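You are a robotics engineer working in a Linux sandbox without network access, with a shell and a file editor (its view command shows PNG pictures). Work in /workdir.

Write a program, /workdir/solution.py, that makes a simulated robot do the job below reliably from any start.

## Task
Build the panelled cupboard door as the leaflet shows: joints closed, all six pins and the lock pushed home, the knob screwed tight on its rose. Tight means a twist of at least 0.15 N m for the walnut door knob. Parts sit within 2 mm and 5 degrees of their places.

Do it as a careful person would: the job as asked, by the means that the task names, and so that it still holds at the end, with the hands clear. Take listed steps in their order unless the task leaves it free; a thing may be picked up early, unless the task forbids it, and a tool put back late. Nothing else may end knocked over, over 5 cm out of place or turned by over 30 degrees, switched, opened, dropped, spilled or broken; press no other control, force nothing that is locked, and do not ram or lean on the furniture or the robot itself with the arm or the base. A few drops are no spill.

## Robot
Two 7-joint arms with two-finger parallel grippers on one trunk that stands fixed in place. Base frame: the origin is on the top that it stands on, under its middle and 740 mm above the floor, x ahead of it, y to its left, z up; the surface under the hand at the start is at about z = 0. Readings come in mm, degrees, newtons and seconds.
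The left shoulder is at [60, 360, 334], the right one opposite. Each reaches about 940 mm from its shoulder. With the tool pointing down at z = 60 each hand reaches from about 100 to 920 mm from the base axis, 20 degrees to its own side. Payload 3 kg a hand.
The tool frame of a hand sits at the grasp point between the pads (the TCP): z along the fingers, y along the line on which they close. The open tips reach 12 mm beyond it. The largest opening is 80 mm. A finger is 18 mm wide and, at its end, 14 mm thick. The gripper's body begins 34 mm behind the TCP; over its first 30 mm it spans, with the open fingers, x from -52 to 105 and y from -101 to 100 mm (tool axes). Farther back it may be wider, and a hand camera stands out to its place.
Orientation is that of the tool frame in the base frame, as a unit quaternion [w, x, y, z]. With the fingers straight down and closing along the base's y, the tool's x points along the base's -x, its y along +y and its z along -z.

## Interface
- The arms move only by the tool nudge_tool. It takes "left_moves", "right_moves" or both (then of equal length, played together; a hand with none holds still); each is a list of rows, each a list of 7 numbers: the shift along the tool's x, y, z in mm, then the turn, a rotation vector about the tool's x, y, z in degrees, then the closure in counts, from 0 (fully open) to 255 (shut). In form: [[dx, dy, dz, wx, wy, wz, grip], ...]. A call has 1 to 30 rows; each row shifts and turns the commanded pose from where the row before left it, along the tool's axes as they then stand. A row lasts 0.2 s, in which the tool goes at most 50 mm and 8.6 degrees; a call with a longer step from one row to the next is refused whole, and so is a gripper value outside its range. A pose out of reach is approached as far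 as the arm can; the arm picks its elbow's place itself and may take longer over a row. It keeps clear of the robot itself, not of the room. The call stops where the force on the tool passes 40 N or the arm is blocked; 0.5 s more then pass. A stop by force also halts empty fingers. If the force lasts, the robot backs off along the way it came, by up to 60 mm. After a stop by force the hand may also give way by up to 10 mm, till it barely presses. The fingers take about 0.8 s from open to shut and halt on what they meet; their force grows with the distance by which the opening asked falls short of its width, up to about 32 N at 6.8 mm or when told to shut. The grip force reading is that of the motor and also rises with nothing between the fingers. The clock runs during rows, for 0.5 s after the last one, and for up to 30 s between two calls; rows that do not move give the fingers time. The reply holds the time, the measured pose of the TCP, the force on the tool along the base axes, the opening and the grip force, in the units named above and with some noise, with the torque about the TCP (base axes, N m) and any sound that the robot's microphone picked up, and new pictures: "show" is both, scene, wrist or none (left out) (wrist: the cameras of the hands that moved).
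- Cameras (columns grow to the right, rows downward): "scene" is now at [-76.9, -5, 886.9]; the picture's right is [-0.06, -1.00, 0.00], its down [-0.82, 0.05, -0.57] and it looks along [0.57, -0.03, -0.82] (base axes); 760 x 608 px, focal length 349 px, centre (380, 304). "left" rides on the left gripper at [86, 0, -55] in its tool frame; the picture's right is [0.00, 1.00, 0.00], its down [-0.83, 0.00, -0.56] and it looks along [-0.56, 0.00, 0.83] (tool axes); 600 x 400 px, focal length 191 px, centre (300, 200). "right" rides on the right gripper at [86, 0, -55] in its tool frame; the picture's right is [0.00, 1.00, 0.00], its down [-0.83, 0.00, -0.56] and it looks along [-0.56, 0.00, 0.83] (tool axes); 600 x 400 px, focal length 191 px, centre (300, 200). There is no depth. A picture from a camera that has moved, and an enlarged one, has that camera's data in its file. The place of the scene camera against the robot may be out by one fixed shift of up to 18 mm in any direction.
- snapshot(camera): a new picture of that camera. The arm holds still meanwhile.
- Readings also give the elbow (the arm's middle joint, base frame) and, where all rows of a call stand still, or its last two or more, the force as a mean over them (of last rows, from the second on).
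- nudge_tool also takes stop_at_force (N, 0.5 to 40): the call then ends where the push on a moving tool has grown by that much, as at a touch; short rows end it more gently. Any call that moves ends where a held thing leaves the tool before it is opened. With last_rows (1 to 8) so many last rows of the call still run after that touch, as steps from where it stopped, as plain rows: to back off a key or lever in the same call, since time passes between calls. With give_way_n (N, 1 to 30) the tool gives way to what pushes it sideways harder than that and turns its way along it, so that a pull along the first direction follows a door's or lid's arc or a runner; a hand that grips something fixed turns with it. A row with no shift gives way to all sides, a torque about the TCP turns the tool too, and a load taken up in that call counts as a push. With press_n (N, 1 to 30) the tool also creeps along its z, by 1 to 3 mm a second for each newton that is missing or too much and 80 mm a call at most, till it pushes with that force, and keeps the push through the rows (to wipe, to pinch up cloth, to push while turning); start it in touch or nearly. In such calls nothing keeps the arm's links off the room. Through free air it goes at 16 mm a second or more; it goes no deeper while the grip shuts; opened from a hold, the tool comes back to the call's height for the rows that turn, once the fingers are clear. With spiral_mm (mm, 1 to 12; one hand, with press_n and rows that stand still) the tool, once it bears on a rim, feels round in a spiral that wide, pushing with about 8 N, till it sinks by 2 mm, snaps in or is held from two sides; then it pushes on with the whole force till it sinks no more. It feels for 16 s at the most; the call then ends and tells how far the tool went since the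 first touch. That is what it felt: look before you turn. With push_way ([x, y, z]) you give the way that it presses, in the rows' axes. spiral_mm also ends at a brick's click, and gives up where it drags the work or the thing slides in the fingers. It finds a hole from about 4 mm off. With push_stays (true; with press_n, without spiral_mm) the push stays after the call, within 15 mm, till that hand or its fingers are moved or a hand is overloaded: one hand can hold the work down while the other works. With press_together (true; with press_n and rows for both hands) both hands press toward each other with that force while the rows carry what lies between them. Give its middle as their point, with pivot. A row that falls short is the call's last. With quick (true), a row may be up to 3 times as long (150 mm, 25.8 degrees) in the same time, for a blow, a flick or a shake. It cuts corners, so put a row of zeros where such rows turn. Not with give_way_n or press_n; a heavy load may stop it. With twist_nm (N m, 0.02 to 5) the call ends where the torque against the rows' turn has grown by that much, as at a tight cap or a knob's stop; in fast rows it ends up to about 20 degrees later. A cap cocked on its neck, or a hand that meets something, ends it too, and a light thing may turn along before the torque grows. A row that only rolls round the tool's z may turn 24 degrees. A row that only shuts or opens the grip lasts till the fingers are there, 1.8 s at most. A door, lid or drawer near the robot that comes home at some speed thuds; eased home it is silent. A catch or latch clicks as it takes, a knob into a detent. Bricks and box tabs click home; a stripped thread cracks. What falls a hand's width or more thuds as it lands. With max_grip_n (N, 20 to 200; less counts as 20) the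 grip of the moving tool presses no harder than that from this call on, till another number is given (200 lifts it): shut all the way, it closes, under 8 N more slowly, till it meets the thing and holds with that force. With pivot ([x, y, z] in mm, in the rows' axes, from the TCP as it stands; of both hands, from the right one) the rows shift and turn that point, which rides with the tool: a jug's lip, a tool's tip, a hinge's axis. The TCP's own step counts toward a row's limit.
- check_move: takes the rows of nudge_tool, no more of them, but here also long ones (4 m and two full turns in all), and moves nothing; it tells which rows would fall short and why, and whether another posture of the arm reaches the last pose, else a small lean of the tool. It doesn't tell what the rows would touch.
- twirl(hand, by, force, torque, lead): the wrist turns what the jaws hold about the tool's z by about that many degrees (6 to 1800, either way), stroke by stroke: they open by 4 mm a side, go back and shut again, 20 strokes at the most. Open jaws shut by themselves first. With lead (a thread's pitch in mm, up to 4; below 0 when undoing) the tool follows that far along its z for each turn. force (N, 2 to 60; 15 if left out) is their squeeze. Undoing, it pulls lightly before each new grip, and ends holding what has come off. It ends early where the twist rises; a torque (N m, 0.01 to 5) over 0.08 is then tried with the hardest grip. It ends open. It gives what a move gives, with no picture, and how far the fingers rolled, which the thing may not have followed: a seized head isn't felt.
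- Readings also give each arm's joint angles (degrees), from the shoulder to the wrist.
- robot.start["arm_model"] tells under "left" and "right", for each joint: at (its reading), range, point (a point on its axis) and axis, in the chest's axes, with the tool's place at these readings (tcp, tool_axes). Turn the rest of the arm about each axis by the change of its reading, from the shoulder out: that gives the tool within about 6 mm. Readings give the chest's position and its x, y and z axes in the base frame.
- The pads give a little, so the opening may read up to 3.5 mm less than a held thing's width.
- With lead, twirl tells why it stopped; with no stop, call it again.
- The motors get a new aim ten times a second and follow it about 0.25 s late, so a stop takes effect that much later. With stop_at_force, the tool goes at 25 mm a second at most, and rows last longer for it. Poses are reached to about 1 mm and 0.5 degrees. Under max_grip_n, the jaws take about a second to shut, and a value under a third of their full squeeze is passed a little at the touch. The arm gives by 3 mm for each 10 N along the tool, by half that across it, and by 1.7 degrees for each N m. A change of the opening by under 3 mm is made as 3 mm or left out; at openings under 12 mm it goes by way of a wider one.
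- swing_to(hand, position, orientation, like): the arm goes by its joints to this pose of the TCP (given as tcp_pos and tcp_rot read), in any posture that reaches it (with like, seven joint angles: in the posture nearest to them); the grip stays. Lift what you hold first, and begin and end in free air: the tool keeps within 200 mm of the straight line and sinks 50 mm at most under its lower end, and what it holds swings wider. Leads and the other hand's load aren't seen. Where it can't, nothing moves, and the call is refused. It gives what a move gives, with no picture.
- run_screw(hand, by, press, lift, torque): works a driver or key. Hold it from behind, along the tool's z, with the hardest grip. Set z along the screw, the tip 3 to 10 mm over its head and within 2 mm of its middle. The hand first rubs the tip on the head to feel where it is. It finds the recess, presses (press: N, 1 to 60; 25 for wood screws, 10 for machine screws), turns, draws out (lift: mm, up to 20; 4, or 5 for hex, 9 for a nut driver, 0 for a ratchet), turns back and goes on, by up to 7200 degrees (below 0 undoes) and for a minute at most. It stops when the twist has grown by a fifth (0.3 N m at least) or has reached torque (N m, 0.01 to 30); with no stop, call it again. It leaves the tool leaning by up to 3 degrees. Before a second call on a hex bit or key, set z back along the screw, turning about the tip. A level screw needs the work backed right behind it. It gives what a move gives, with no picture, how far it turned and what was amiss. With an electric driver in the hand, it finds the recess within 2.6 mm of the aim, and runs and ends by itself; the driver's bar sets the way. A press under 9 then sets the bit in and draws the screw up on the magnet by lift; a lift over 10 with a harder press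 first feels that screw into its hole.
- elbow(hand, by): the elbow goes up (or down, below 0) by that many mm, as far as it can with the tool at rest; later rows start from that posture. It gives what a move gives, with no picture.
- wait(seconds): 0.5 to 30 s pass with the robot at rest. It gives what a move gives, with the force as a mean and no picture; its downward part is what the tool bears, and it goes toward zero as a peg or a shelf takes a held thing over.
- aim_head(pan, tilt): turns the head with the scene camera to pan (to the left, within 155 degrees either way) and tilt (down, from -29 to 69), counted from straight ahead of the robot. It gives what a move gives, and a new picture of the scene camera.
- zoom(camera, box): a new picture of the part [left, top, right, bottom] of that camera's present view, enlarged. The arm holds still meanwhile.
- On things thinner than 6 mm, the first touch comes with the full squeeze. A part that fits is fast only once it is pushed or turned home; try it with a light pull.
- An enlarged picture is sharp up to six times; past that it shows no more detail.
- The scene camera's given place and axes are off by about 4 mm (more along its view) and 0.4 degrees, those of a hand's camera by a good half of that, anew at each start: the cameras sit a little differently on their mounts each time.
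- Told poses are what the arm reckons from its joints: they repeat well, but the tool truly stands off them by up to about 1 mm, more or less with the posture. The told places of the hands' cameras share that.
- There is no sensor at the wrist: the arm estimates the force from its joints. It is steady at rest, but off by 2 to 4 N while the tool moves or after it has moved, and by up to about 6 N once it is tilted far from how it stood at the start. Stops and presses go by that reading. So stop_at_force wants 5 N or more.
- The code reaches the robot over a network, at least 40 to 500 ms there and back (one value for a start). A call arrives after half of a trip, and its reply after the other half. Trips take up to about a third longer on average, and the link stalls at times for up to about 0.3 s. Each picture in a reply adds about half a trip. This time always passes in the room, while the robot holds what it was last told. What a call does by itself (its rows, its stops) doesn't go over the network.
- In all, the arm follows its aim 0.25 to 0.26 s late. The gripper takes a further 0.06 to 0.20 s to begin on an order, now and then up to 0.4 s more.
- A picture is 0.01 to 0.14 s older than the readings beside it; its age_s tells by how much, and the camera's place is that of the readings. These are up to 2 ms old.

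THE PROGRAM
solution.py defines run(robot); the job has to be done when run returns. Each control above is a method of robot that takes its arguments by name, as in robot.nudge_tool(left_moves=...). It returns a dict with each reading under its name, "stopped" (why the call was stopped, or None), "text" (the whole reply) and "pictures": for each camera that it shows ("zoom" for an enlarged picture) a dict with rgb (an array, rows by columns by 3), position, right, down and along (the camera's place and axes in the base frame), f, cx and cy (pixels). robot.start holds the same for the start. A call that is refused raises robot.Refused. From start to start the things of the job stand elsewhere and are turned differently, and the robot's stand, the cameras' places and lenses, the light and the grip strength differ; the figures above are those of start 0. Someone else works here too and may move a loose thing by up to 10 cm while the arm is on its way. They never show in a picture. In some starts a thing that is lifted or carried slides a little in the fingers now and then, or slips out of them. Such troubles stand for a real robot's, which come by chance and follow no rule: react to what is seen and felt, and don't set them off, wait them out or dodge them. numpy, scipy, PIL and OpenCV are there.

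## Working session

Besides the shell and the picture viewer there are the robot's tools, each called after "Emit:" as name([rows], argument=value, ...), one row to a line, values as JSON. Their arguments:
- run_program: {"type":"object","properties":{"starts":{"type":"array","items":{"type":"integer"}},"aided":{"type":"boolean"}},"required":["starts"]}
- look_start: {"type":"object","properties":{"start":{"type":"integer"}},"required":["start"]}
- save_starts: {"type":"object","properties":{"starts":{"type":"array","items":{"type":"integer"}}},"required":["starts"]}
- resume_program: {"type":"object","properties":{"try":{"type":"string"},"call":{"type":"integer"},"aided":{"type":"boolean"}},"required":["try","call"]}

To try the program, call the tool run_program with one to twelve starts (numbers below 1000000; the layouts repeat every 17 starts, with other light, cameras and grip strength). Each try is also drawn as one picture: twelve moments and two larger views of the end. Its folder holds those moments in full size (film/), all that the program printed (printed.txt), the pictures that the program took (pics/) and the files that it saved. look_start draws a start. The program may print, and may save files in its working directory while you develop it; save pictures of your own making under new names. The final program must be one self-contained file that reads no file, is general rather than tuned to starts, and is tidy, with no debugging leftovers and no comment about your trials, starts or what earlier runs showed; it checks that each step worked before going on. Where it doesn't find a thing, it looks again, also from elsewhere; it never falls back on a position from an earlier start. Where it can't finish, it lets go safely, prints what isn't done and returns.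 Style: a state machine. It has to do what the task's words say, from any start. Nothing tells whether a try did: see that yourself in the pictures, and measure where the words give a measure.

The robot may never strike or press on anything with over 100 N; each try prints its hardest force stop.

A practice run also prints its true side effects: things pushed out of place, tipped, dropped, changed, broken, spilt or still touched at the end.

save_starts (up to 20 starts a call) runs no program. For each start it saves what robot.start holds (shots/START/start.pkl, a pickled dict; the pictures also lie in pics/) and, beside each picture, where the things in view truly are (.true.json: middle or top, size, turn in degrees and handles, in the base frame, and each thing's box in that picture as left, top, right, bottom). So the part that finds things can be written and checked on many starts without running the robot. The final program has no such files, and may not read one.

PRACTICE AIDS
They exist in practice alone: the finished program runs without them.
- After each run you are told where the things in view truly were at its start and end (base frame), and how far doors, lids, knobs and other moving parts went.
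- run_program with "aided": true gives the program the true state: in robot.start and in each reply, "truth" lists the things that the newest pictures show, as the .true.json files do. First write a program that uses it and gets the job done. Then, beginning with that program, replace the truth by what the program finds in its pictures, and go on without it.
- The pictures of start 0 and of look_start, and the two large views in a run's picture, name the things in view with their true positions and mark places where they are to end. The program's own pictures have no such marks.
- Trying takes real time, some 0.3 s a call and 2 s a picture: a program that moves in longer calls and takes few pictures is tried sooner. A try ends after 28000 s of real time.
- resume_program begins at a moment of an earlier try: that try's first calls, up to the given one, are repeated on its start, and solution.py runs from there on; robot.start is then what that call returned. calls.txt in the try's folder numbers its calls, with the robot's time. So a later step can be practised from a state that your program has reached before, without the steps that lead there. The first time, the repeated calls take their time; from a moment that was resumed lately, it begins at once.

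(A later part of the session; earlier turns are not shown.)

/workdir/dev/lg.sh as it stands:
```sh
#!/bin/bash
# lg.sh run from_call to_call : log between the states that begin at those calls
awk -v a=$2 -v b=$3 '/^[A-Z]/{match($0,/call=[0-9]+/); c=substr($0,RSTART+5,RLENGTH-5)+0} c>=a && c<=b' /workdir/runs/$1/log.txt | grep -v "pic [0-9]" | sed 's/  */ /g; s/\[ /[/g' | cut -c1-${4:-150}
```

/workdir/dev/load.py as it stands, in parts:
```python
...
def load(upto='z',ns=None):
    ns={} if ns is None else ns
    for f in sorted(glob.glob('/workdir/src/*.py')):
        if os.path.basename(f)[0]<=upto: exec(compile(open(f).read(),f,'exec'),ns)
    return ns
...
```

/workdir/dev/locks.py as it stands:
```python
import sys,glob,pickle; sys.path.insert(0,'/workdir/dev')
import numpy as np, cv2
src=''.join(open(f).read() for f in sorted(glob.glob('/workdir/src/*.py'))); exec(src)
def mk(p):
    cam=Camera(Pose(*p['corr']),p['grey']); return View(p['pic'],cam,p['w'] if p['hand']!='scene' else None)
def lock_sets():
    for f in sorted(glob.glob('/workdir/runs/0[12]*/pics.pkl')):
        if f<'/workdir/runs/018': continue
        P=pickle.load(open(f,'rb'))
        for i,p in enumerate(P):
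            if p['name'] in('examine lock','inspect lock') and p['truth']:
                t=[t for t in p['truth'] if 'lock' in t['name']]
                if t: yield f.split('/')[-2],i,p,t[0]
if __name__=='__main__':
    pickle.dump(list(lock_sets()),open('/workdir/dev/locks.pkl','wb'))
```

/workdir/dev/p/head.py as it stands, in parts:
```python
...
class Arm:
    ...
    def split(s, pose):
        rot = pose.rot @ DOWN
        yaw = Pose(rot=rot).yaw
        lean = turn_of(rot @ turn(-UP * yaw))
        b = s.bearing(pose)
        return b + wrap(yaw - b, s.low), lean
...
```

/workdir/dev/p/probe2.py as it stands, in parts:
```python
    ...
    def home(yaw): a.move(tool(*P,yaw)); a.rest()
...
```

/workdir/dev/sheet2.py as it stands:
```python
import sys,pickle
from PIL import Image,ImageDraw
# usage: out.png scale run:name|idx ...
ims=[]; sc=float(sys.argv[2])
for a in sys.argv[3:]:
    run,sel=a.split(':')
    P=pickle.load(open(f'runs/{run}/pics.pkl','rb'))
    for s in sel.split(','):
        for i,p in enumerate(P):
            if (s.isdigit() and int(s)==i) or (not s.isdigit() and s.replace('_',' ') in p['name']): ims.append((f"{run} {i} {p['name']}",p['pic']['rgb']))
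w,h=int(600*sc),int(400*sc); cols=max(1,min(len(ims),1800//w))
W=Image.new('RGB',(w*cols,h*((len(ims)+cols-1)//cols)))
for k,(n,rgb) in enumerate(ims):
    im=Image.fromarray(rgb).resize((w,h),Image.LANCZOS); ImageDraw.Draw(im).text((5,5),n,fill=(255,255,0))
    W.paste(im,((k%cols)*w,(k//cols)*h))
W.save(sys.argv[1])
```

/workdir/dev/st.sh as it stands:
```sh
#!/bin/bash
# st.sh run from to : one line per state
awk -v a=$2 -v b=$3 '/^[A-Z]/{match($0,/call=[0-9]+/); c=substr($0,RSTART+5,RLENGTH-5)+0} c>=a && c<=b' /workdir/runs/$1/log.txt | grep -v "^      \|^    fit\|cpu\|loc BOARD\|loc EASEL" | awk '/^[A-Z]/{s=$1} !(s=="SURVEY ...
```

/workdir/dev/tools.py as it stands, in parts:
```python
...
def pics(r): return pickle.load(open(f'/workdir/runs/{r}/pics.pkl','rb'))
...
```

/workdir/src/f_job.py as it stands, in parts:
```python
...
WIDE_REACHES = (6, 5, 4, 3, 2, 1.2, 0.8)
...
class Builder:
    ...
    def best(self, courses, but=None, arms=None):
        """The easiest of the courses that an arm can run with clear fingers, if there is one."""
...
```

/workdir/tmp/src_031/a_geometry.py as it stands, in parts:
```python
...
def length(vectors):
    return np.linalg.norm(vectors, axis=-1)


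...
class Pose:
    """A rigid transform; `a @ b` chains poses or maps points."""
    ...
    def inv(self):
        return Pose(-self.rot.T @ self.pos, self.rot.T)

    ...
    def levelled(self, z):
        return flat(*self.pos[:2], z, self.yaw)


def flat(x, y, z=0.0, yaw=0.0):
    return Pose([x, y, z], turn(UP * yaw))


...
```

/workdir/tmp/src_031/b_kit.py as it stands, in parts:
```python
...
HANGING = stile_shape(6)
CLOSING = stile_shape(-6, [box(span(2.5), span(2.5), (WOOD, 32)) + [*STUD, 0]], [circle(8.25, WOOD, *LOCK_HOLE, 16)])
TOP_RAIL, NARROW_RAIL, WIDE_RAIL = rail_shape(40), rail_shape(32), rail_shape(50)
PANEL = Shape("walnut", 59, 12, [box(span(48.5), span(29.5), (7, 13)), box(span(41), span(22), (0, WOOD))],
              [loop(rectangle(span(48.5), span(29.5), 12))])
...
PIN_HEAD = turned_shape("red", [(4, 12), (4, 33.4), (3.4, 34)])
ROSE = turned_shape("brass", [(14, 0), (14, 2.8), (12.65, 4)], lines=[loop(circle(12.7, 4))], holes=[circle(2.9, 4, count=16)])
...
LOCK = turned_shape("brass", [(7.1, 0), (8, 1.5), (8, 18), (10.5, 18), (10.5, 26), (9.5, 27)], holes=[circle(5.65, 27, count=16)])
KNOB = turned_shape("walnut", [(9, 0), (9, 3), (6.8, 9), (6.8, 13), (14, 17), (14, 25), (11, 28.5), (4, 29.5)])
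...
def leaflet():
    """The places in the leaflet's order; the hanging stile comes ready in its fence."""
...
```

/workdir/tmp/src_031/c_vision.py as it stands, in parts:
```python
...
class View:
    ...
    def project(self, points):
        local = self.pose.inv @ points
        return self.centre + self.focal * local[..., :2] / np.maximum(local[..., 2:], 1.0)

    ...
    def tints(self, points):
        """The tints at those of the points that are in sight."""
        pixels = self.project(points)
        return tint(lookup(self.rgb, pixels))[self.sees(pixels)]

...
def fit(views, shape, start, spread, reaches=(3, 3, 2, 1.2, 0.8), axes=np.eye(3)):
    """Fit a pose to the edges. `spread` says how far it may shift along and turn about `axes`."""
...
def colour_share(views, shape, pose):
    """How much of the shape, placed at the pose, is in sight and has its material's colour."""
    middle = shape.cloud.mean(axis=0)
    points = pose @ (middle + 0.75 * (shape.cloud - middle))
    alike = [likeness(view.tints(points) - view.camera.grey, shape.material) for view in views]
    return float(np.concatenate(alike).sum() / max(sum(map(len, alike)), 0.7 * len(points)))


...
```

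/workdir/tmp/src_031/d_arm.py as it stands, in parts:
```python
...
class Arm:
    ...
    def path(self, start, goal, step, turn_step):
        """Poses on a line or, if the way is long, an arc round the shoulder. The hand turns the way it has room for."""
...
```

View /workdir/tmp/a.png

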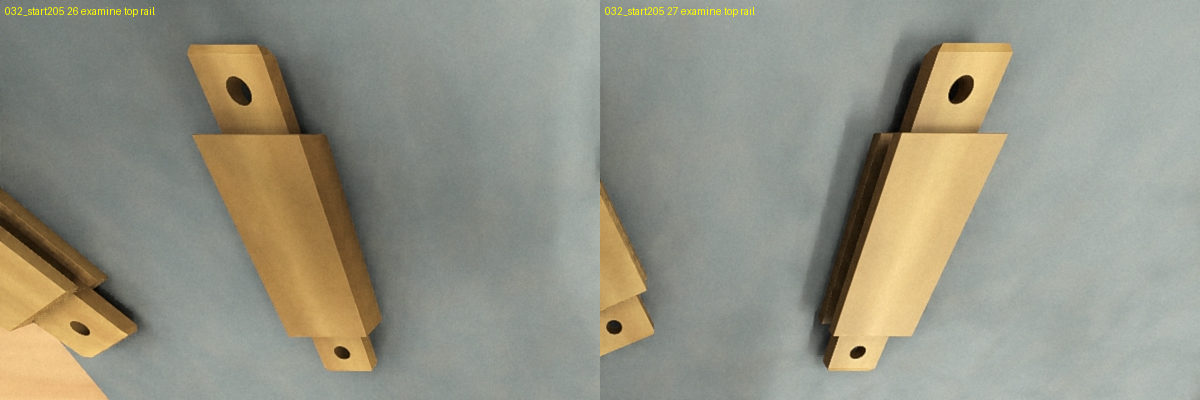

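```bash
cd /workdir && cat > dev/tints.py <<'EOF'
from locks import *
np.set_printoptions(precision=2,suppress=True,linewidth=200)
KEY={'top rail':(TOP_RAIL,'top door'),'narrow rail':(NARROW_RAIL,'narrow door'),'wide rail':(WIDE_RAIL,'wide door'),'closing stile':(CLOSING,'closing'),'panel':(PANEL,'walnut panel'),'pin':(PIN_HEAD,'joint pin'),'rose':(ROSE,'rose'),'lock':(LOCK,'lock'),'knob':(KNOB,'door knob')}
out=[]
for f in sorted(glob.glob('/workdir/runs/0*/pics.pkl')):
    if f<'/workdir/runs/018': continue
    P=pickle.load(open(f,'rb'))
    for i,p in enumerate(P):
        if not p['name'].startswith('examine') or not p['truth'] or p['hand']=='scene': continue
        for k,(sh,key) in KEY.items():
            if k not in p['name']: continue
            v=mk(p); best=None
            for t in p['truth']:
                if key in t['name'] and t['tilt']<3:
                    pose=flat(*t['centre'][:2],t['foot_top_z'][0],t['yaw']-90); d=length(v.project(pose@sh.middle)-[300,200])
                    if d<120 and (best is None or d<best[0]): best=(d,pose)
            if best:
                out.append((f.split('/')[-2],i,k,p,best[1].pos,best[1].rot))
pickle.dump(out,open('/workdir/dev/exam.pkl','wb')); print(len(out))
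EOF
cd dev && python3 tints.py && cat > tints2.py <<'EOF'
from locks import *
np.set_printoptions(precision=2,suppress=True,linewidth=200)
SH={'top rail':TOP_RAIL,'narrow rail':NARROW_RAIL,'wide rail':WIDE_RAIL,'closing stile':CLOSING,'panel':PANEL,'pin':PIN_HEAD,'rose':ROSE,'lock':LOCK,'knob':KNOB}
R={}
for run,i,k,p,pos,rot in pickle.load(open('/workdir/dev/exam.pkl','rb')):
    sh=SH[k]; v=mk(p); f=fit([v],sh,Pose(pos,rot),(8,8,4,6,6,8)); m=sh.cloud.mean(axis=0)
    t=np.median(v.tints(f.pose@(m+0.75*(sh.cloud-m))),axis=0)-v.camera.grey
    R.setdefault(sh.material+(' '+k if sh.round else ''),[]).append((colour_share([v],sh,f.pose),f.support,t,run,i))
for m,L in R.items():
    L.sort(key=lambda x:x[0]); print(m,len(L),'share pct',np.percentile([x[0] for x in L],[0,2,10,50]),'support pct',np.percentile([x[1] for x in L],[0,2,10,50]))
    for x in L[:5]: print('   ',f"{x[0]:.2f} {x[1]:.2f}",*x[2:])
EOF
python3 tints2.py
```

```text
1045
oak 318 share pct [0.14 0.28 0.36 0.73] support pct [0.94 0.96 0.99 1.  ]
    0.14 0.99 [0.29 0.4  0.07] 032_start205 75
    0.16 0.99 [0.23 0.4  0.07] 032_start205 27
    0.16 0.99 [0.22 0.4  0.07] 032_start205 148
    0.20 0.97 [0.37 0.43 0.07] 024_start3 51
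    0.21 0.99 [0.37 0.43 0.08] 032_start211 27
walnut 78 share pct [0.5  0.59 0.63 0.77] support pct [0.92 0.96 0.98 1.  ]
    0.50 0.99 [-0.05  0.27  0.17] 025_start14 46
    0.58 1.00 [-0.17  0.29  0.17] 032_start210 66
    0.60 1.00 [-0.15  0.3   0.19] 031_start108 58
    0.61 1.00 [-0.1   0.34  0.2 ] 025_start10 42
    0.61 1.00 [-0.12  0.31  0.2 ] 031_start117 78
red pin 443 share pct [0.57 0.63 0.67 0.83] support pct [0.87 0.89 0.94 0.96]
    0.57 0.90 [-0.46  0.51  0.49] 023_start1 31
    0.58 0.87 [-0.41  0.53  0.48] 023_start1 54
    0.61 0.97 [-0.19  0.5   0.51] 032_start211 89
    0.61 0.96 [-0.47  0.52  0.53] 032_start213 100
    0.62 0.97 [-0.12  0.55  0.53] 025_start10 64
brass rose 72 share pct [0.34 0.36 0.43 0.69] support pct [0.79 0.79 0.81 0.87]
    0.34 0.81 [-1.05  0.98  0.06] 024_start7 130
    0.35 0.92 [0.68 0.01 0.02] 031_start104 117
    0.38 0.84 [-0.76  1.    0.07] 024_start4 104
    0.41 0.79 [-0.72  0.99  0.07] 032_start207 111
    0.42 0.79 [-0.72  0.99  0.07] 025_start6 119
brass lock 66 share pct [0.25 0.27 0.3  0.45] support pct [0.68 0.75 0.79 0.86]
    0.25 0.88 [-0.58  0.98  0.07] 024_start4 111
    0.27 0.75 [0.53 0.13 0.03] 019_start9 123
    0.28 0.85 [-0.66  0.96  0.06] 025_start13 118
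    0.28 0.87 [-0.54  0.97  0.07] 032_start208 127
    0.28 0.68 [0.32 0.26 0.04] 031_start111 114
walnut knob 68 share pct [0.55 0.58 0.63 0.7 ] support pct [0.94 0.96 0.97 1.  ]
    0.55 0.98 [-0.65  0.3   0.19] 032_start213 137
    0.57 0.99 [-0.42  0.3   0.18] 031_start111 121
    0.58 0.98 [-0.51  0.3   0.18] 019_start9 130
    0.62 0.95 [-0.79  0.39  0.22] 032_start213 136
    0.62 0.99 [-0.61  0.33  0.2 ] 019_start2 132
```

```bash
cd /workdir && dev/st.sh 032_start206 90 330 200 | grep -v "^GRASP\|^CARRY\|^SET_DOWN"
```

```text
INSPECT top rail @106; true [99.3 -88. ] z[9.0, 29.0] y-1 t0; door moved [-0.2 -0.1 -0.0 y0.0 t0]; at [99.6 -87.8 9.0 y-0.6 t0] 
GUIDE top rail @110
INSPECT top rail @119; true [62.4 -89. ] z[9.0, 29.0] y0 t0; door moved [0.2 -0.1 -0.1 y0.0 t0]; at [62.0 -88.8 8.9 y-0.1 t0] done
EXAMINE wide rail @129; true [-37.6 -395. ] z[9.0, 29.0] y-59 t0; loc WIDE_RAIL 0.98[-37.7 -394.7 9.4 y121.3 t0]; true [-37.6 -395. ] z[9.0, 29.0] y-59 t0; loc WIDE_RAIL 0.96[-37.1 -394.2 9.5 y121.4 t
INSPECT wide rail @154; true [100.2 84. ] z[9.0, 29.0] y0 t0; door moved [0.0 0.1 -0.1 y-0.0 t0]; at [100.8 84.9 9.1 y-0.3 t0] 
GUIDE wide rail @158
INSPECT wide rail @167; true [62.1 83. ] z[9.0, 29.0] y0 t0; door moved [-0.4 0.1 0.3 y-0.1 t0]; at [62.1 84.2 8.9 y-0.0 t0] done
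EXAMINE upper panel @176; true [-24.1 311.8] z[9.0, 29.0] y-170 t0; loc PANEL 1.00[-24.3 312.4 8.8 y9.7 t1]; course right 0.10 grip [0. 0. 16.] 10 tilts [0, 0] w 59 goal [184.0 -45.0 9.0 y0.0 t0]
INSPECT upper panel @194; true [184.7 -43.8] z[9.0, 29.0] y-180 t0; door moved [0.3 -0.0 -0.2 y0.0 t0]; at [184.4 -43.9 9.1 y0.2 t0] 
GUIDE upper panel @198
INSPECT upper panel @209; true [120.3 -44. ] z[9.0, 29.0] y-179 t0; door moved [0.1 0.0 0.0 y0.0 t0]; at [120.3 -43.4 9.1 y0.3 t0] 
PUSH upper panel @213
INSPECT upper panel @221; true [61.2 -44.1] z[9.0, 29.0] y-180 t0; door moved [-0.2 -0.1 0.0 y-0.0 t0]; at [61.4 -45.0 9.0 y-0.0 t0] done
EXAMINE lower panel @230; true [42. 202.] z[9.0, 29.0] y-26 t0; loc PANEL 0.98[42.3 201.9 8.7 y154.7 t0]; course left 0.15 grip [0. 0. 16.] -25 tilts [0, 0] w 59 goal [184.0 35.0 9.0 y180.0 t0]
INSPECT lower panel @247; true [61.4 -44. ] z[9.0, 29.0] y-180 t0; door moved [-0.0 -1.0 0.0 y0.3 t0]; at [186.1 35.6 8.9 y0.1 t0] 
GUIDE lower panel @251
INSPECT lower panel @268; true [117.5 33.6] z[9.0, 29.0] y-0 t0; door moved [0.0 -0.1 0.0 y0.0 t0]; at [118.0 33.8 9.1 y-0.0 t0] 
PUSH lower panel @272
INSPECT lower panel @280; true [61.5 33.8] z[9.0, 29.0] y-0 t0; door moved [-0.2 -0.0 -0.0 y-0.0 t0]; at [61.5 35.0 9.0 y-0.1 t0] done
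EXAMINE closing stile @289; true [188.4 -341.5] z[9.0, 41.0] y16 t0; loc CLOSING 1.00[188.5 -340.3 9.4 y16.2 t0]; course right 1.70 grip [0. 28. 15.] 106 tilts [0, 0] w 38 goal [156.0 0.0 9.0 y0.0 t0]
INSPECT closing stile @306; true [155.5 -0.4] z[9.0, 41.0] y1 t0; door moved [0.2 1.2 -0.1 y-0.2 t0]; at [155.6 -0.6 9.3 y0.5 t0] 
GUIDE closing stile @310
INSPECT closing stile @318; true [151.3 -1. ] z[9.0, 41.0] y0 t0; door moved [0.1 -0.1 -0.0 y0.0 t0]; at [151.1 0.0 9.3 y-0.2 t0] 
PUSH closing stile @322
INSPECT closing stile @329; true [144.2 -0.9] z[9.0, 41.0] y-3 t0; door moved [-0.1 -0.0 0.2 y0.0 t0]; at [144.7 -0.2 9.2 y-3.2 t0] ;
```

```bash
cd /workdir && dev/lg.sh 032_start206 306 345 | cut -c1-170; dev/st.sh 032_start206 345 800 200 | grep INSPECT | cut -c1-150 | awk 'NR%6==1'; awk '/^INSPECT closing/,/^[GP]/' runs/032_start206/log.txt | grep pic | head -5
```

```text
INSPECT closing stile t=454 call=306
 #309 nudge r [99.2 0.7 164.5] y-180 w44.8 g0 F[0.9 1.1 0.5] j3=54 e598 
 true [155.5 -0.4] z[9.0, 41.0] y1 t0
 fit HANGING 0.85/157[0.0 0.0 9.0 y0.0 t0]
 fit CLOSING 1.00/232[155.6 -0.6 9.3 y0.5 t0] 1.00/232[155.6 -0.6 9.3 y0.5 t0]
 door moved [0.2 1.2 -0.1 y-0.2 t0] now [388.7 -3.9 -0.2 y-0.0 t0]
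 at [155.6 -0.6 9.3 y0.5 t0] 
GUIDE closing stile t=459 call=310
 #313 nudge r [155.2 15.8 66.7] y90 w44.8 g0 F[0.6 0.2 2.1] j3=26 e540 
 #314 nudge r [155.7 16.3 23.4] y91 w44.8 g0 F[1.2 -0.3 0.6] j3=23 e514 
 #315 nudge r [155.8 16.2 23.5] y91 w37.8 g28 F[1.2 0.1 0.7] j3=23 e514 
 #316 nudge r [155.9 17. 24.1] y90 w37.8 g28 F[0.4 0.4 0.1] j3=23 e514 
 #317 nudge r [154.5 16.8 23.7] y90 w37.8 g28 F[0.5 0.6 0.2] j3=23 e515 
 #318 nudge r [154.5 16.8 23.7] y90 w44.8 g0 F[0.1 0.5 0.4] j3=23 e515 
INSPECT closing stile t=470 call=318
 #321 nudge r [100.4 -0.8 165.7] y-180 w44.8 g0 F[0.6 0. 0.8] j3=55 e597 
 true [151.3 -1. ] z[9.0, 41.0] y0 t0
 fit HANGING 0.91/177[0.0 0.0 9.0 y0.0 t0]
 fit CLOSING 1.00/232[151.1 0.0 9.3 y-0.2 t0] 1.00/232[151.1 0.0 9.3 y-0.2 t0]
 door moved [0.1 -0.1 -0.0 y0.0 t0] now [388.8 -4.0 -0.2 y-0.0 t0]
 at [151.1 0.0 9.3 y-0.2 t0] 
PUSH closing stile t=474 call=322
 #325 nudge r [185.9 -0.5 65.9] y180 w44.8 g0 F[0.8 0.4 0.2] j3=40 e511 
 #326 nudge r [185.8 -0.5 65.8] y180 w79.8 g0 F[0.8 0.4 0.3] j3=40 e511 
 #327 nudge r [186.2 0. 24.6] y-180 w79.8 g0 F[0.9 0.6 0.9] j3=36 e486 
 #328 nudge r [174.9 -0.6 25. ] y180 w79.8 g0 F[3.3 -1.1 0.4] j3=36 e493 TOUCH 
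 #329 nudge r [179.1 0.3 24.8] y-180 w79.8 g0 F[1. 1. 0.8] j3=36 e490 
INSPECT closing stile t=484 call=329
 #332 nudge r [100.4 -0.3 165.3] y180 w79.8 g0 F[0.6 0.4 0.5] j3=54 e598 
 true [144.2 -0.9] z[9.0, 41.0] y-3 t0
 fit HANGING 0.88/168[0.0 0.0 9.0 y0.0 t0]
 fit CLOSING 0.98/225[144.7 -0.2 9.2 y-3.2 t0] 0.98/225[144.7 -0.2 9.2 y-3.2 t0]
 door moved [-0.1 -0.0 0.2 y0.0 t0] now [388.7 -4.0 -0.0 y-0.0 t0]
 at [144.7 -0.2 9.2 y-3.2 t0] 
PUSH closing stile t=487 call=333
 #336 nudge r [185.8 0.3 66.4] y-180 w79.8 g0 F[0.5 -0.8 1.8] j3=39 e512 
 #337 nudge r [186.2 0.5 25.4] y-180 w79.8 g0 F[2.2 0.3 0.9] j3=36 e488 
 #338 nudge r [175.1 -0.5 25.7] y180 w79.9 g0 F[2.4 -0.1 -0.6] j3=36 e494 TOUCH 
 #339 nudge r [179.1 -0.2 25.4] y-180 w79.8 g0 F[0. 0.5 1.4] j3=36 e492 
INSPECT closing stile t=495 call=339
 #342 nudge r [100.5 -0.8 164.5] y-180 w79.8 g0 F[1.3 -0.3 1.3] j3=53 e599 
 true [144.3 -1.9] z[9.0, 41.0] y-3 t0
 fit HANGING 0.90/174[0.0 0.0 9.0 y-0.0 t0]
 fit CLOSING 0.99/225[144.7 -1.0 9.2 y-3.1 t0] 0.99/225[144.7 -1.0 9.2 y-3.1 t0]
 door moved [-0.0 -0.0 -0.0 y-0.0 t0] now [388.6 -4.1 -0.1 y-0.0 t0]
 at [144.7 -1.0 9.2 y-3.1 t0] 
PUSH closing stile t=497 call=343
 #346 nudge r [185. 0.8 66.9] y-180 w79.8 g0 F[0.6 0.6 1.4] j3=39 e513 
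 #347 nudge r [186. 0.3 25.1] y-180 w79.8 g0 F[1.6 0.5 0.7] j3=36 e489 
 #348 nudge r [174.8 -0.5 25. ] y179 w79.8 g0 F[2.9 0.5 0.6] j3=35 e496 TOUCH 
 #349 nudge r [178.7 0.1 24.6] y179 w79.8 g0 F[1. 0.6 1. ] j3=35 e493 
INSPECT closing stile @349; true [144.4 -1.9] z[9.0, 41.0] y-3 t0; door moved [-0.1 0.1 -0.0 y-0.0 t0]; at [144.8 -1.7 9.2 y-3.0 t0] 
INSPECT closing stile @409; true [142.6 -4.8] z[9.0, 41.0] y-4 t0; door moved [-0.0 -0.1 0.2 y0.0 t0]; at [142.3 -4.1 9.3 y-4.3 t0] 
INSPECT closing stile @469; true [141.9 -5.4] z[9.0, 41.0] y-4 t0; door moved [-0.0 0.2 -0.2 y0.0 t0]; at [141.9 -4.6 9.2 y-4.5 t0] 
INSPECT closing stile @529; true [141.2 -5.4] z[9.0, 41.0] y-5 t0; door moved [0.2 -0.2 -0.0 y-0.0 t0]; at [141.7 -4.4 9.3 y-4.5 t0] 
INSPECT closing stile @589; true [141.4 -4.9] z[9.0, 41.0] y-5 t0; door moved [-0.0 -0.0 0.1 y0.0 t0]; at [141.7 -4.7 9.3 y-4.5 t0] 
INSPECT closing stile @649; true [141.4 -5. ] z[9.0, 41.0] y-5 t0; door moved [-0.2 0.3 0.3 y-0.0 t0]; at [141.7 -4.9 9.3 y-4.6 t0] 
INSPECT closing stile @709; true [141.9 -6.4] z[9.0, 41.0] y-5 t0; door moved [0.2 -0.3 -0.2 y-0.0 t0]; at [141.5 -5.0 9.3 y-4.7 t0] 
INSPECT closing stile @769; true [141.9 -5.9] z[9.0, 41.0] y-5 t0; door moved [0.0 -0.1 0.1 y0.0 t0]; at [141.5 -4.9 9.2 y-4.7 t0] 
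      pic 54 right
      pic 55 right
      pic 56 right
      pic 57 right
      pic 58 right
```

```bash
cd /workdir && python3 dev/sheet2.py tmp/a.png 1 032_start206:54,55,56,58,70,95
```

```text
(no output)
```

View /workdir/tmp/a.png

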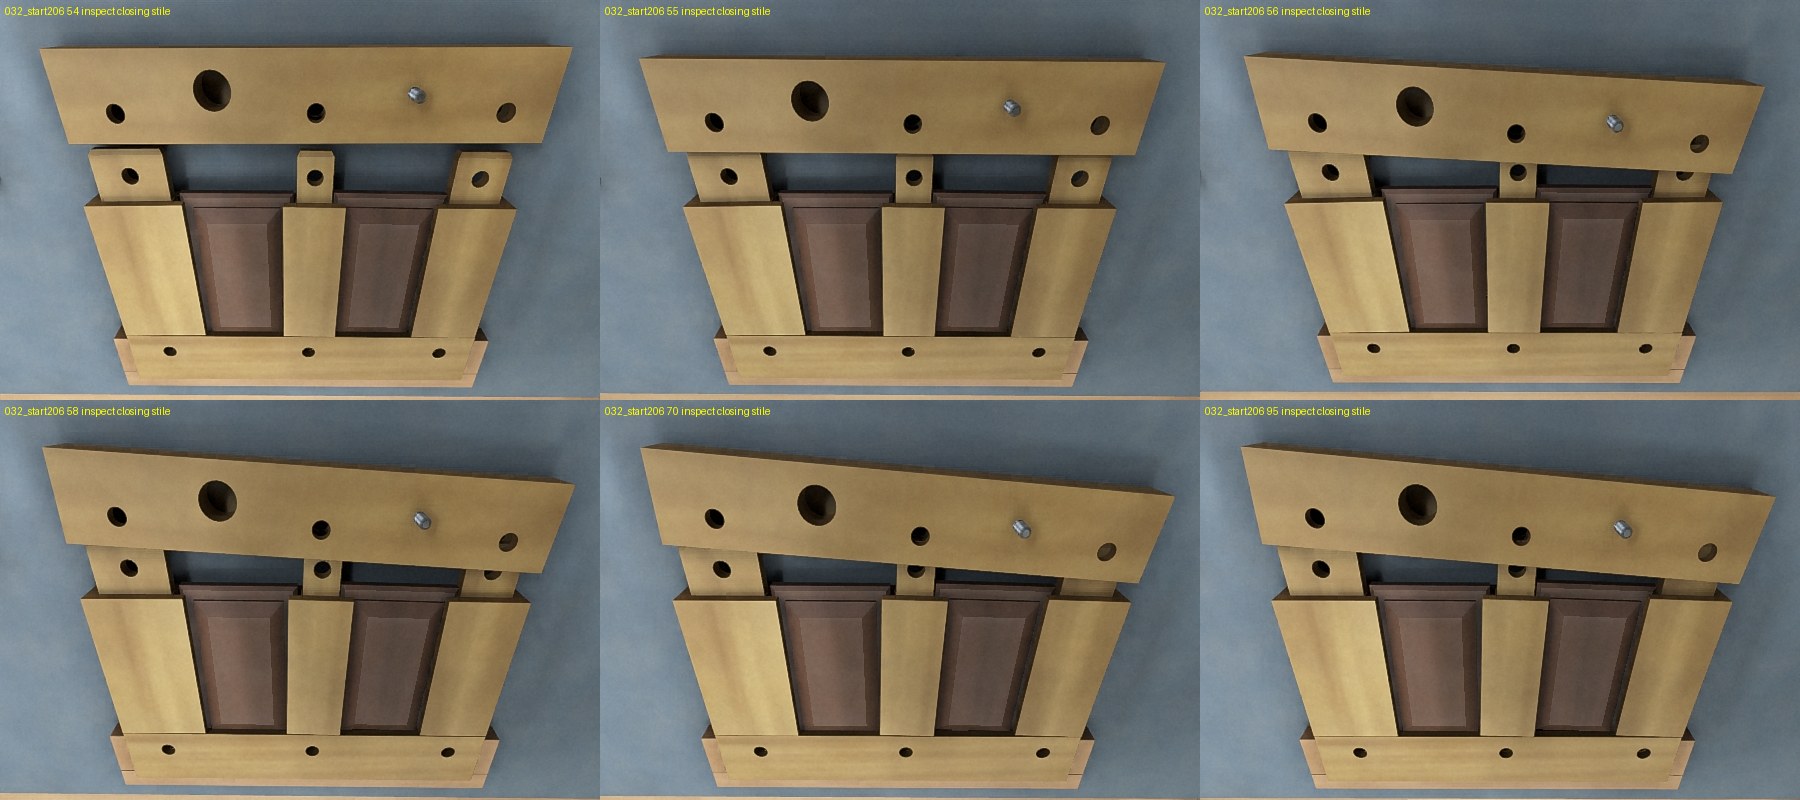

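```bash
cd /workdir && dev/lg.sh 032_start206 247 280 | cut -c1-150; python3 dev/sheet2.py tmp/a.png 0.75 032_start206:inspect_lower,inspect_upper
```

```text
INSPECT lower panel t=375 call=247
 #250 nudge l [100.1 18.3 164.4] y-0 w65.9 g0 F[0. -0.7 0.7] j3=20 e618 
 true [61.4 -44. ] z[9.0, 29.0] y-180 t0
 fit HANGING 0.90/174[0.0 0.0 9.0 y-0.0 t0]
 fit PANEL 0.88/79[186.1 35.6 8.9 y0.1 t0] 0.87/78[186.0 35.6 9.0 y0.1 t0]
 door moved [-0.0 -1.0 0.0 y0.3 t0] now [388.7 -5.0 -0.1 y0.2 t0]
 at [186.1 35.6 8.9 y0.1 t0] 
GUIDE lower panel t=378 call=251
 #254 nudge l [210.9 35.9 66.4] y0 w65.9 g0 F[-0.8 0.7 -0.7] j3=14 e536 
 #255 nudge l [211.4 35.1 26.2] y0 w65.9 g0 F[-1.5 0.4 0. ] j3=12 e512 
 #256 nudge l [211.4 35.1 26.2] y0 w57.9 g28 F[-1.5 0.2 0.1] j3=12 e512 
 #257 nudge l [211.5 34.9 26.2] y-0 w57.9 g28 F[-1.7 -0.1 3.2] j3=12 e512 
 #258 nudge l [177.9 35. 26. ] y-0 w57.9 g27 F[-0.2 -0.5 3. ] j3=12 e528 TOUCH 
 #259 nudge l [181. 34.7 26.1] y0 w57.9 g28 F[-2.9 -2.1 7.5] j3=12 e526 
 #260 nudge l [174.8 36.2 26. ] y0 w57.9 g28 F[0.6 0.9 -0.5] j3=12 e530 TOUCH 
 #261 nudge l [177.9 34.3 25.9] y0 w57.9 g28 F[-2.3 0.3 0.9] j3=12 e528 
 #262 nudge l [156. 34.5 25.9] y-0 w57.9 g28 F[-1.8 0.8 -0.7] j3=12 e537 TOUCH 
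 #263 nudge l [159.1 36.1 25.9] y-0 w57.9 g28 F[-1.9 -0.2 1.2] j3=12 e536 
 #264 nudge l [152.8 36.9 25.9] y0 w57.9 g28 F[0. 1. 1.] j3=12 e539 TOUCH 
 #265 nudge l [156.2 33.1 26. ] y0 w57.9 g28 F[1.4 2.4 3.5] j3=12 e537 
 #266 nudge l [150.9 32.5 26. ] y-0 w57.9 g28 F[1.4 -0.8 3.5] j3=12 e539 
 #267 nudge l [144. 33.1 26. ] y0 w57.9 g28 F[1.9 -0.7 6. ] j3=12 e542 
 #268 nudge l [143.5 33. 26.1] y0 w65.9 g0 F[0.1 -0.5 -0.5] j3=12 e542 
INSPECT lower panel t=402 call=268
 #271 nudge l [100.7 17.8 162.3] y0 w65.9 g0 F[0.3 -1.4 -0.2] j3=19 e617 
 true [117.5 33.6] z[9.0, 29.0] y-0 t0
 fit HANGING 0.88/169[0.0 0.0 9.0 y0.0 t0]
 fit PANEL 0.93/46[118.0 33.8 9.1 y-0.0 t0] 0.93/46[118.0 33.8 9.1 y-0.0 t0]
 door moved [0.0 -0.1 0.0 y0.0 t0] now [388.7 -5.1 -0.1 y0.2 t0]
 at [118.0 33.8 9.1 y-0.0 t0] 
PUSH lower panel t=404 call=272
 #275 nudge l [182.1 35.4 65.6] y0 w65.9 g0 F[0. -0.2 -0.3] j3=13 e549 
 #276 nudge l [182. 35.3 65.8] y0 w20.1 g0 F[-0.7 -0.4 0. ] j3=13 e549 
 #277 nudge l [182.8 35. 25.1] y0 w20.1 g0 F[-1. 0.4 -0.6] j3=11 e526 
 #278 nudge l [124.8 34.8 25. ] y0 w20.1 g0 F[1.1 0.9 0.4] j3=11 e549 
 #279 nudge l [118.4 34.8 25.2] y0 w20.1 g0 F[0.8 -0.7 -0.7] j3=11 e551 
 #280 nudge l [123.4 35. 24.7] y0 w20.1 g0 F[-2. -1.4 -0.7] j3=11 e549 
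INSPECT lower panel t=417 call=280
 #283 nudge l [99.7 17.5 165.7] y0 w20.1 g0 F[0. -0.4 -1.2] j3=18 e619 
 true [61.5 33.8] z[9.0, 29.0] y-0 t0
 fit HANGING 0.88/168[0.0 0.0 9.0 y-0.0 t0]
 fit PANEL 1.00/15[61.5 35.0 9.0 y-0.1 t0] 1.00/15[61.5 35.0 9.0 y-0.1 t0]
 door moved [-0.2 -0.0 -0.0 y-0.0 t0] now [388.5 -5.1 -0.1 y0.2 t0]
 at [61.5 35.0 9.0 y-0.1 t0] done
```

View /workdir/tmp/a.png

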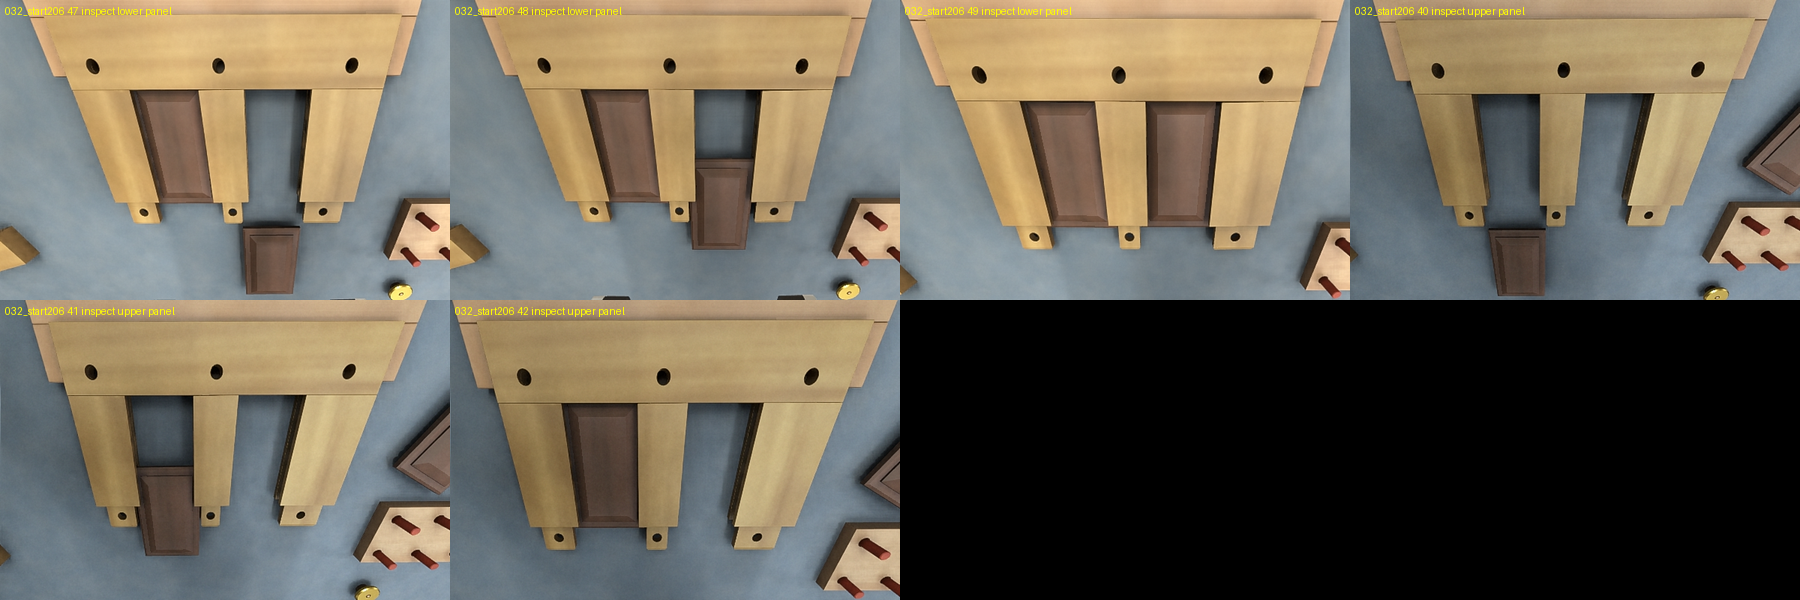

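```bash
cd /workdir && cat > dev/splay.py <<'EOF'
from locks import *
np.set_printoptions(precision=1,suppress=True,linewidth=200)
import os
if not os.path.exists('/workdir/dev/splay.pkl'):
    out=[]
    for f in sorted(glob.glob('/workdir/runs/0*/pics.pkl')):
        if f<'/workdir/runs/024': continue
        P=pickle.load(open(f,'rb'))
        I=[i for i,p in enumerate(P) if p['name']=='inspect closing stile']
        out+=[(f.split('/')[-2],i,P[i]) for i in I[:3]+I[5:40:15]]
    pickle.dump(out,open('/workdir/dev/splay.pkl','wb'))
last=None
for run,i,p in pickle.load(open('/workdir/dev/splay.pkl','rb')):
    v=mk(p); door=Pose(*p['door']); s=fit([v],HANGING,door@flat(0,0,9),(4,4,1.5,.5,.5,2),WIDE_REACHES); door=s.pose.levelled(s.pose.pos[2])@flat(0,0,-9)
    msg=[]
    for pl in leaflet():
        if pl.groove:
            f=fit([v],pl.shape,door@pl.home,(2,3,0.7,0.5,0.5,4),WIDE_REACHES,door.rot); at=door.inv@f.pose
            msg.append(f"{f.support:.2f} {-pl.groove*((at@[69,0,0])[1]-pl.home.pos[1]):4.1f}")
    print(('\n'+run[4:]) if run!=last else '','|',*msg,end=''); last=run
EOF
cd dev && python3 splay.py
```

```text
start12 | 0.75  0.7 0.74  0.6 | 0.70  0.6 0.74  0.6 | 0.48 -0.1 0.49  0.7
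start15 | 0.79  0.2 0.73  0.9 | 0.54  0.1 0.48  0.3
start3 | 0.76  1.3 0.74 -0.2 | 0.49  0.0 0.47  0.6
start4 | 0.75  0.0 0.73 -0.5 | 0.48 -0.2 0.46  0.4
start5 | 0.74 -0.3 0.74  0.9 | 0.75 -0.3 0.74  0.9 | 0.49 -0.3 0.47  0.3
start7 | 0.74 -0.1 0.74 -0.5 | 0.48 -0.0 0.48  0.3
start10 | 0.74  1.0 0.75 -0.4 | 0.51 -0.2 0.48 -0.2
start11 | 0.75  0.8 0.74 -0.3 | 0.75  0.6 0.74 -0.1 | 0.49  0.2 0.48  0.1
start12 | 0.75  0.1 0.74 -0.3 | 0.48  0.2 0.48  0.2
start13 | 0.74  0.7 0.74  0.8 | 0.49 -0.0 0.48  0.2
start14 | 0.75 -0.4 0.74  0.1 | 0.48 -0.4 0.49  0.0
start16 | 0.75  0.6 0.74  0.7 | 0.48  0.1 0.48  0.0
start6 | 0.74  0.1 0.74  0.4 | 0.50  0.0 0.48  0.1
start8 | 0.75  0.3 0.74  0.3 | 0.77  0.2 0.74  0.5 | 0.50  0.1 0.48  0.0
start102 | 0.77 -0.5 0.77  0.3 | 0.77 -0.3 0.77  0.1 | 0.51 -0.3 0.50 -0.0
start103 | 0.76  1.5 0.74 -0.3 | 0.74  1.5 0.71 -0.2 | 0.49  0.2 0.46 -0.2
start104 | 0.76  0.8 0.75  1.7 | 0.74  0.9 0.75  1.5 | 0.75  0.9 0.76  1.4
start108 | 0.77 -0.5 0.74  0.2 | 0.76 -0.3 0.75  0.1 | 0.75 -0.5 0.74  0.3
start111 | 0.77  0.2 0.75 -0.5 | 0.54  0.1 0.46 -0.2
start113 | 0.75  2.0 0.74 -0.2 | 0.76  2.1 0.68 -0.2 | 0.77  1.8 0.75 -0.1 | 0.67  1.5 0.56 -1.2
start114 | 0.74  0.1 0.74  0.6 | 0.75  0.4 0.74  0.5 | 0.49 -0.1 0.47  0.3
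start117 | 0.77 -1.2 0.75 -1.0 | 0.52 -0.3 0.46 -0.0
start204 | 0.77  0.2 0.74  0.2 | 0.74  0.3 0.67 -0.0 | 0.48  0.0 0.47 -0.3
start206 | 0.76 -0.0 0.76  2.2 | 0.70 -0.1 0.69  2.3 | 0.63 -0.7 0.68  2.7 | 0.64  1.8 0.66  0.3 | 0.52  3.7 0.67  0.4 | 0.53  3.9 0.67  0.4
start207 | 0.75 -0.6 0.74  0.7 | 0.73 -0.7 0.74  0.8 | 0.49 -0.3 0.47  0.4
start208 | 0.75 -0.1 0.74  0.6 | 0.77 -0.2 0.73  0.6 | 0.76 -0.1 0.68  0.5
start209 | 0.75  0.4 0.73  0.6 | 0.75  0.4 0.74  0.4 | 0.49 -0.0 0.48  0.4
start210 | 0.75 -0.6 0.75 -0.3 | 0.75 -0.6 0.68 -0.3 | 0.49 -0.1 0.48 -0.3
start211 | 0.75 -0.7 0.74  0.2 | 0.74 -0.6 0.73  0.2 | 0.50 -0.3 0.47  0.1
start212 | 0.74  1.1 0.75  0.2 | 0.76  1.0 0.75  0.2 | 0.49  0.4 0.49  0.2
start213 | 0.77  0.6 0.74 -0.2 | 0.52 -0.2 0.47 -0.3
```

```bash
cd /workdir && for d in runs/02[45]_* runs/03[12]_*; do awk -v n=${d#runs/} '/^[A-Z]/{s=$1" "$2" "$3} /TOUCH/ && s~/^GUIDE/ {c[s]++} /^GUIDE/{g[s]++} /^PUSH/{p[s]++} END{printf "%s:",n; for(k in g) if(c[k]>1|| (c[k]>0 && k~/panel|stile/) ||g[k]>1) printf " [%s x%d t%d]",k,g[k],c[k]; for(k in p) if(p[k]>1) printf " [%s x%d]",k,p[k]; print ""}' $d/log.txt; done
```

```text
024_start12:
024_start15: [GUIDE narrow rail x1 t3]
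024_start3: [GUIDE upper panel x1 t1] [GUIDE wide rail x2 t2]
024_start4:
024_start5: [GUIDE top rail x1 t3] [GUIDE lower panel x1 t1]
024_start7: [GUIDE top rail x3 t3]
025_start10: [GUIDE narrow rail x1 t6] [GUIDE upper panel x1 t2]
025_start11: [GUIDE upper panel x2 t5] [GUIDE lower panel x1 t1]
025_start12:
025_start13: [GUIDE upper panel x2 t8] [GUIDE lower panel x1 t5]
025_start14: [GUIDE top rail x1 t2] [GUIDE lower panel x2 t5]
025_start16: [GUIDE wide rail x2 t6]
025_start6: [GUIDE lower panel x1 t1]
025_start8: [GUIDE wide rail x2 t2]
031_start102: [GUIDE wide rail x1 t3]
031_start103: [GUIDE upper panel x1 t6] [GUIDE lower panel x1 t2] [PUSH lower panel x2]
031_start104: [GUIDE closing stile x3 t1] [GUIDE top rail x1 t2] [GUIDE upper panel x1 t2] [GUIDE lower panel x1 t3]
031_start108: [GUIDE closing stile x2 t0]
031_start111: [GUIDE top rail x1 t2]
031_start113: [GUIDE top rail x2 t2] [GUIDE upper panel x1 t4] [PUSH closing stile x4]
031_start114: [GUIDE narrow rail x1 t3] [GUIDE upper panel x1 t2] [GUIDE lower panel x1 t1]
031_start117: [GUIDE upper panel x1 t3] [GUIDE lower panel x2 t5]
032_start204: [GUIDE upper panel x1 t3] [GUIDE lower panel x2 t6] [GUIDE wide rail x1 t3]
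032_start205: [GUIDE narrow rail x1 t2]
032_start206: [GUIDE upper panel x1 t2] [GUIDE lower panel x1 t4] [PUSH closing stile x47]
032_start207: [GUIDE lower panel x1 t1] [GUIDE wide rail x1 t3]
032_start208: [GUIDE narrow rail x1 t2] [GUIDE closing stile x3 t0] [GUIDE upper panel x2 t5] [GUIDE lower panel x1 t2] [GUIDE wide rail x1 t4]
032_start209:
032_start210: [GUIDE top rail x2 t2] [GUIDE wide rail x3 t7]
032_start211: [GUIDE lower panel x1 t3]
032_start212:
032_start213: [GUIDE top rail x2 t1] [GUIDE wide rail x1 t3]
```

```bash
cd /workdir && dev/lg.sh 032_start204 636 690 | cut -c1-150 | head -60
```

```text
CARRY knob t=935 call=640
 #642 nudge l [124. -46.7 79.2] y-0 w26.8 g23 F[-0.1 0. -0.7] j3=-2 e552 
 true [124.6 -46.9] z[52.0, 82.0] y31 t1
 true [124.6 -46.9] z[52.0, 82.0] y31 t1
 fit KNOB 0.98/73[124.8 -46.7 52.3 y-0.3 t0] 0.98/73[124.8 -46.7 52.3 y-0.3 t0]
 fit CLOSING 0.86/106[124.0 -0.0 9.4 y-0.0 t0]
 door moved [-0.3 -0.1 0.2 y0.0 t0] now [439.8 44.2 -0.2 y0.3 t0]
 grip [-0.2 0. 25.7] 0.0
SET_DOWN knob t=942 call=644
 #646 nudge l [127.6 -46.6 80. ] y-0 w26.8 g24 F[-0.4 -0.8 0. ] j3=-2 e550 
 #647 nudge l [126.4 -46.6 68.6] y0 w26.8 g23 F[1.4 -0.2 1.9] j3=-3 e545 
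 #648 nudge l [126.5 -47.4 64.9] y0 w26.8 g23 F[0.9 -0.1 2.9] j3=-2 e543 TOUCH 
 #649 nudge l [127.4 -47.1 67.9] y0 w26.8 g23 F[0. -0.6 1.5] j3=-2 e544 
 #650 nudge l [127.6 -47.2 67.6] y0 w26.8 g23 F[0.2 -0.5 1.7] j3=-2 e544 TOUCH 
 #651 nudge l [127.5 -45.8 70.1] y-0 w26.8 g23 F[0.8 -0.8 -0.1] j3=-2 e546 
 #652 nudge l [127.8 -46.2 67.9] y-0 w26.8 g23 F[1. -0.6 1.4] j3=-2 e545 TOUCH 
 #653 nudge l [126.1 -45.7 70.5] y0 w26.8 g23 F[0.7 -1.4 0.8] j3=-2 e547 
 #654 nudge l [125.7 -46. 64.9] y0 w26.8 g23 F[-0.1 -1.6 2.1] j3=-2 e544 TOUCH 
 #655 nudge l [126.1 -46.7 68.3] y0 w26.8 g23 F[-0.1 0.4 0.8] j3=-3 e545 
 #656 nudge l [125.7 -46.3 67.1] y0 w26.8 g23 F[-0.8 -0.1 1.1] j3=-2 e545 TOUCH 
 #657 nudge l [126.4 -48.2 70.3] y0 w26.8 g23 F[-0.6 0.3 1. ] j3=-2 e546 
 #658 nudge l [127. -48.3 68. ] y0 w26.8 g23 F[-0.1 1. 1. ] j3=-2 e544 TOUCH 
 #659 nudge l [126.7 -47.2 70.7] y0 w26.8 g23 F[0.7 0.2 0. ] j3=-2 e546 
 #660 nudge l [126.7 -48.1 68.1] y0 w26.8 g23 F[0.4 0.8 1.8] j3=-2 e544 TOUCH 
 #661 nudge l [129.2 -46.5 70.9] y0 w26.8 g23 F[-0.2 -0.1 2. ] j3=-2 e545 
 #662 nudge l [129.3 -46.7 68. ] y0 w26.8 g23 F[-0.1 -0.3 2.7] j3=-2 e544 TOUCH 
 #663 nudge l [129.1 -46.3 70.8] y-1 w26.8 g23 F[0.5 -0.3 1.2] j3=-2 e545 
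 #664 nudge l [128.6 -46.4 68. ] y0 w26.8 g23 F[0. -0.1 2.6] j3=-2 e544 TOUCH 
 #665 nudge l [128.3 -45. 71.1] y-0 w26.8 g22 F[1.5 0. 0.6] j3=-2 e546 
 #666 nudge l [128.6 -45. 67.9] y-0 w26.8 g23 F[0.8 1. 1. ] j3=-2 e545 TOUCH 
 #667 nudge l [126.4 -44.7 70.7] y0 w26.8 g23 F[0.1 1.5 0.1] j3=-2 e547 
 #668 nudge l [125.8 -44.9 64.7] y0 w26.8 g23 F[0.3 1. 1.9] j3=-2 e544 TOUCH 
 #669 nudge l [126.4 -45. 67.5] y0 w26.8 g23 F[-0.5 -0.2 0.7] j3=-2 e545 
 #670 nudge l [126.1 -45. 64.8] y0 w26.8 g23 F[0.1 1. 1.8] j3=-2 e544 TOUCH 
 #671 nudge l [124.9 -46. 67.7] y0 w26.8 g23 F[0.9 0.4 0.6] j3=-2 e546 
 #672 nudge l [124.8 -45.9 64.8] y0 w26.8 g23 F[1.1 0.3 1.9] j3=-2 e544 TOUCH 
 #673 nudge l [124.7 -46.8 67.7] y0 w26.8 g23 F[1.3 0.6 0.5] j3=-2 e545 
 #674 nudge l [124.8 -46.3 66.8] y0 w26.8 g23 F[1.4 0.8 0.8] j3=-2 e545 TOUCH 
 #675 nudge l [124.4 -48.4 69.9] y0 w26.8 g23 F[0.3 -0.6 -0.1] j3=-2 e546 
 #676 nudge l [124.7 -48.5 67.9] y0 w26.8 g23 F[0.6 -0.9 0.6] j3=-2 e545 TOUCH 
 #677 nudge l [125.8 -48.7 71. ] y0 w26.8 g22 F[-1.2 -0.6 0. ] j3=-2 e546 
 #678 nudge l [125.6 -48.9 67.8] y0 w26.8 g23 F[-1.1 0.2 1.8] j3=-2 e545 TOUCH 
 #679 nudge l [126.8 -48.7 70.9] y0 w26.8 g23 F[-0.7 0.9 0.7] j3=-2 e546 
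 #680 nudge l [127. -49. 67.9] y0 w26.8 g23 F[0.5 0.6 2.3] j3=-2 e544 TOUCH 
 #681 nudge l [127.6 -49. 71.1] y0 w26.8 g23 F[0.9 1.1 -0.2] j3=-2 e545 
 #682 nudge l [127.9 -49.2 67.9] y0 w26.8 g23 F[0.6 0.9 1. ] j3=-2 e543 TOUCH 
 #683 nudge l [129. -48.1 70.6] y0 w26.8 g23 F[-0.3 0.5 -1.5] j3=-2 e545 
 #684 nudge l [128.9 -48.2 67.6] y0 w26.8 g23 F[0. 0.2 1. ] j3=-2 e543 TOUCH 
 SETBACK the part did not go down to its place
RECOVER knob t=1004 call=684
CARRY knob t=1004 call=684
 #686 nudge l [231.2 380.6 81.6] y0 w26.8 g23 F[2.1 -1.5 1.4] j3=-6 e557 
 true [231.4 380.5] z[54.0, 85.0] y32 t2
 fit KNOB 0.95/68[231.1 381.0 55.0 y0.0 t1] 0.95/67[231.1 381.0 54.9 y0.0 t1]
 grip [-0.2 0. 25.7] 0.0
SET_DOWN knob t=1010 call=687
 #689 nudge l [231.2 380.5 79.8] y-1 w26.8 g23 F[1.9 -0.3 1.9] j3=-6 e556 
 #690 nudge l [231.8 380.1 41.4] y0 w26.8 g23 F[0.6 -0.2 2.6] j3=-5 e535 
 #691 nudge l [231.2 380.9 36.1] y0 w26.8 g23 F[-1. 0.5 1.8] j3=-5 e532 TOUCH 
 #692 nudge l [231.3 380.9 36. ] y0 w34.8 g0 F[-0.5 0.5 0.8] j3=-5 e532 
```

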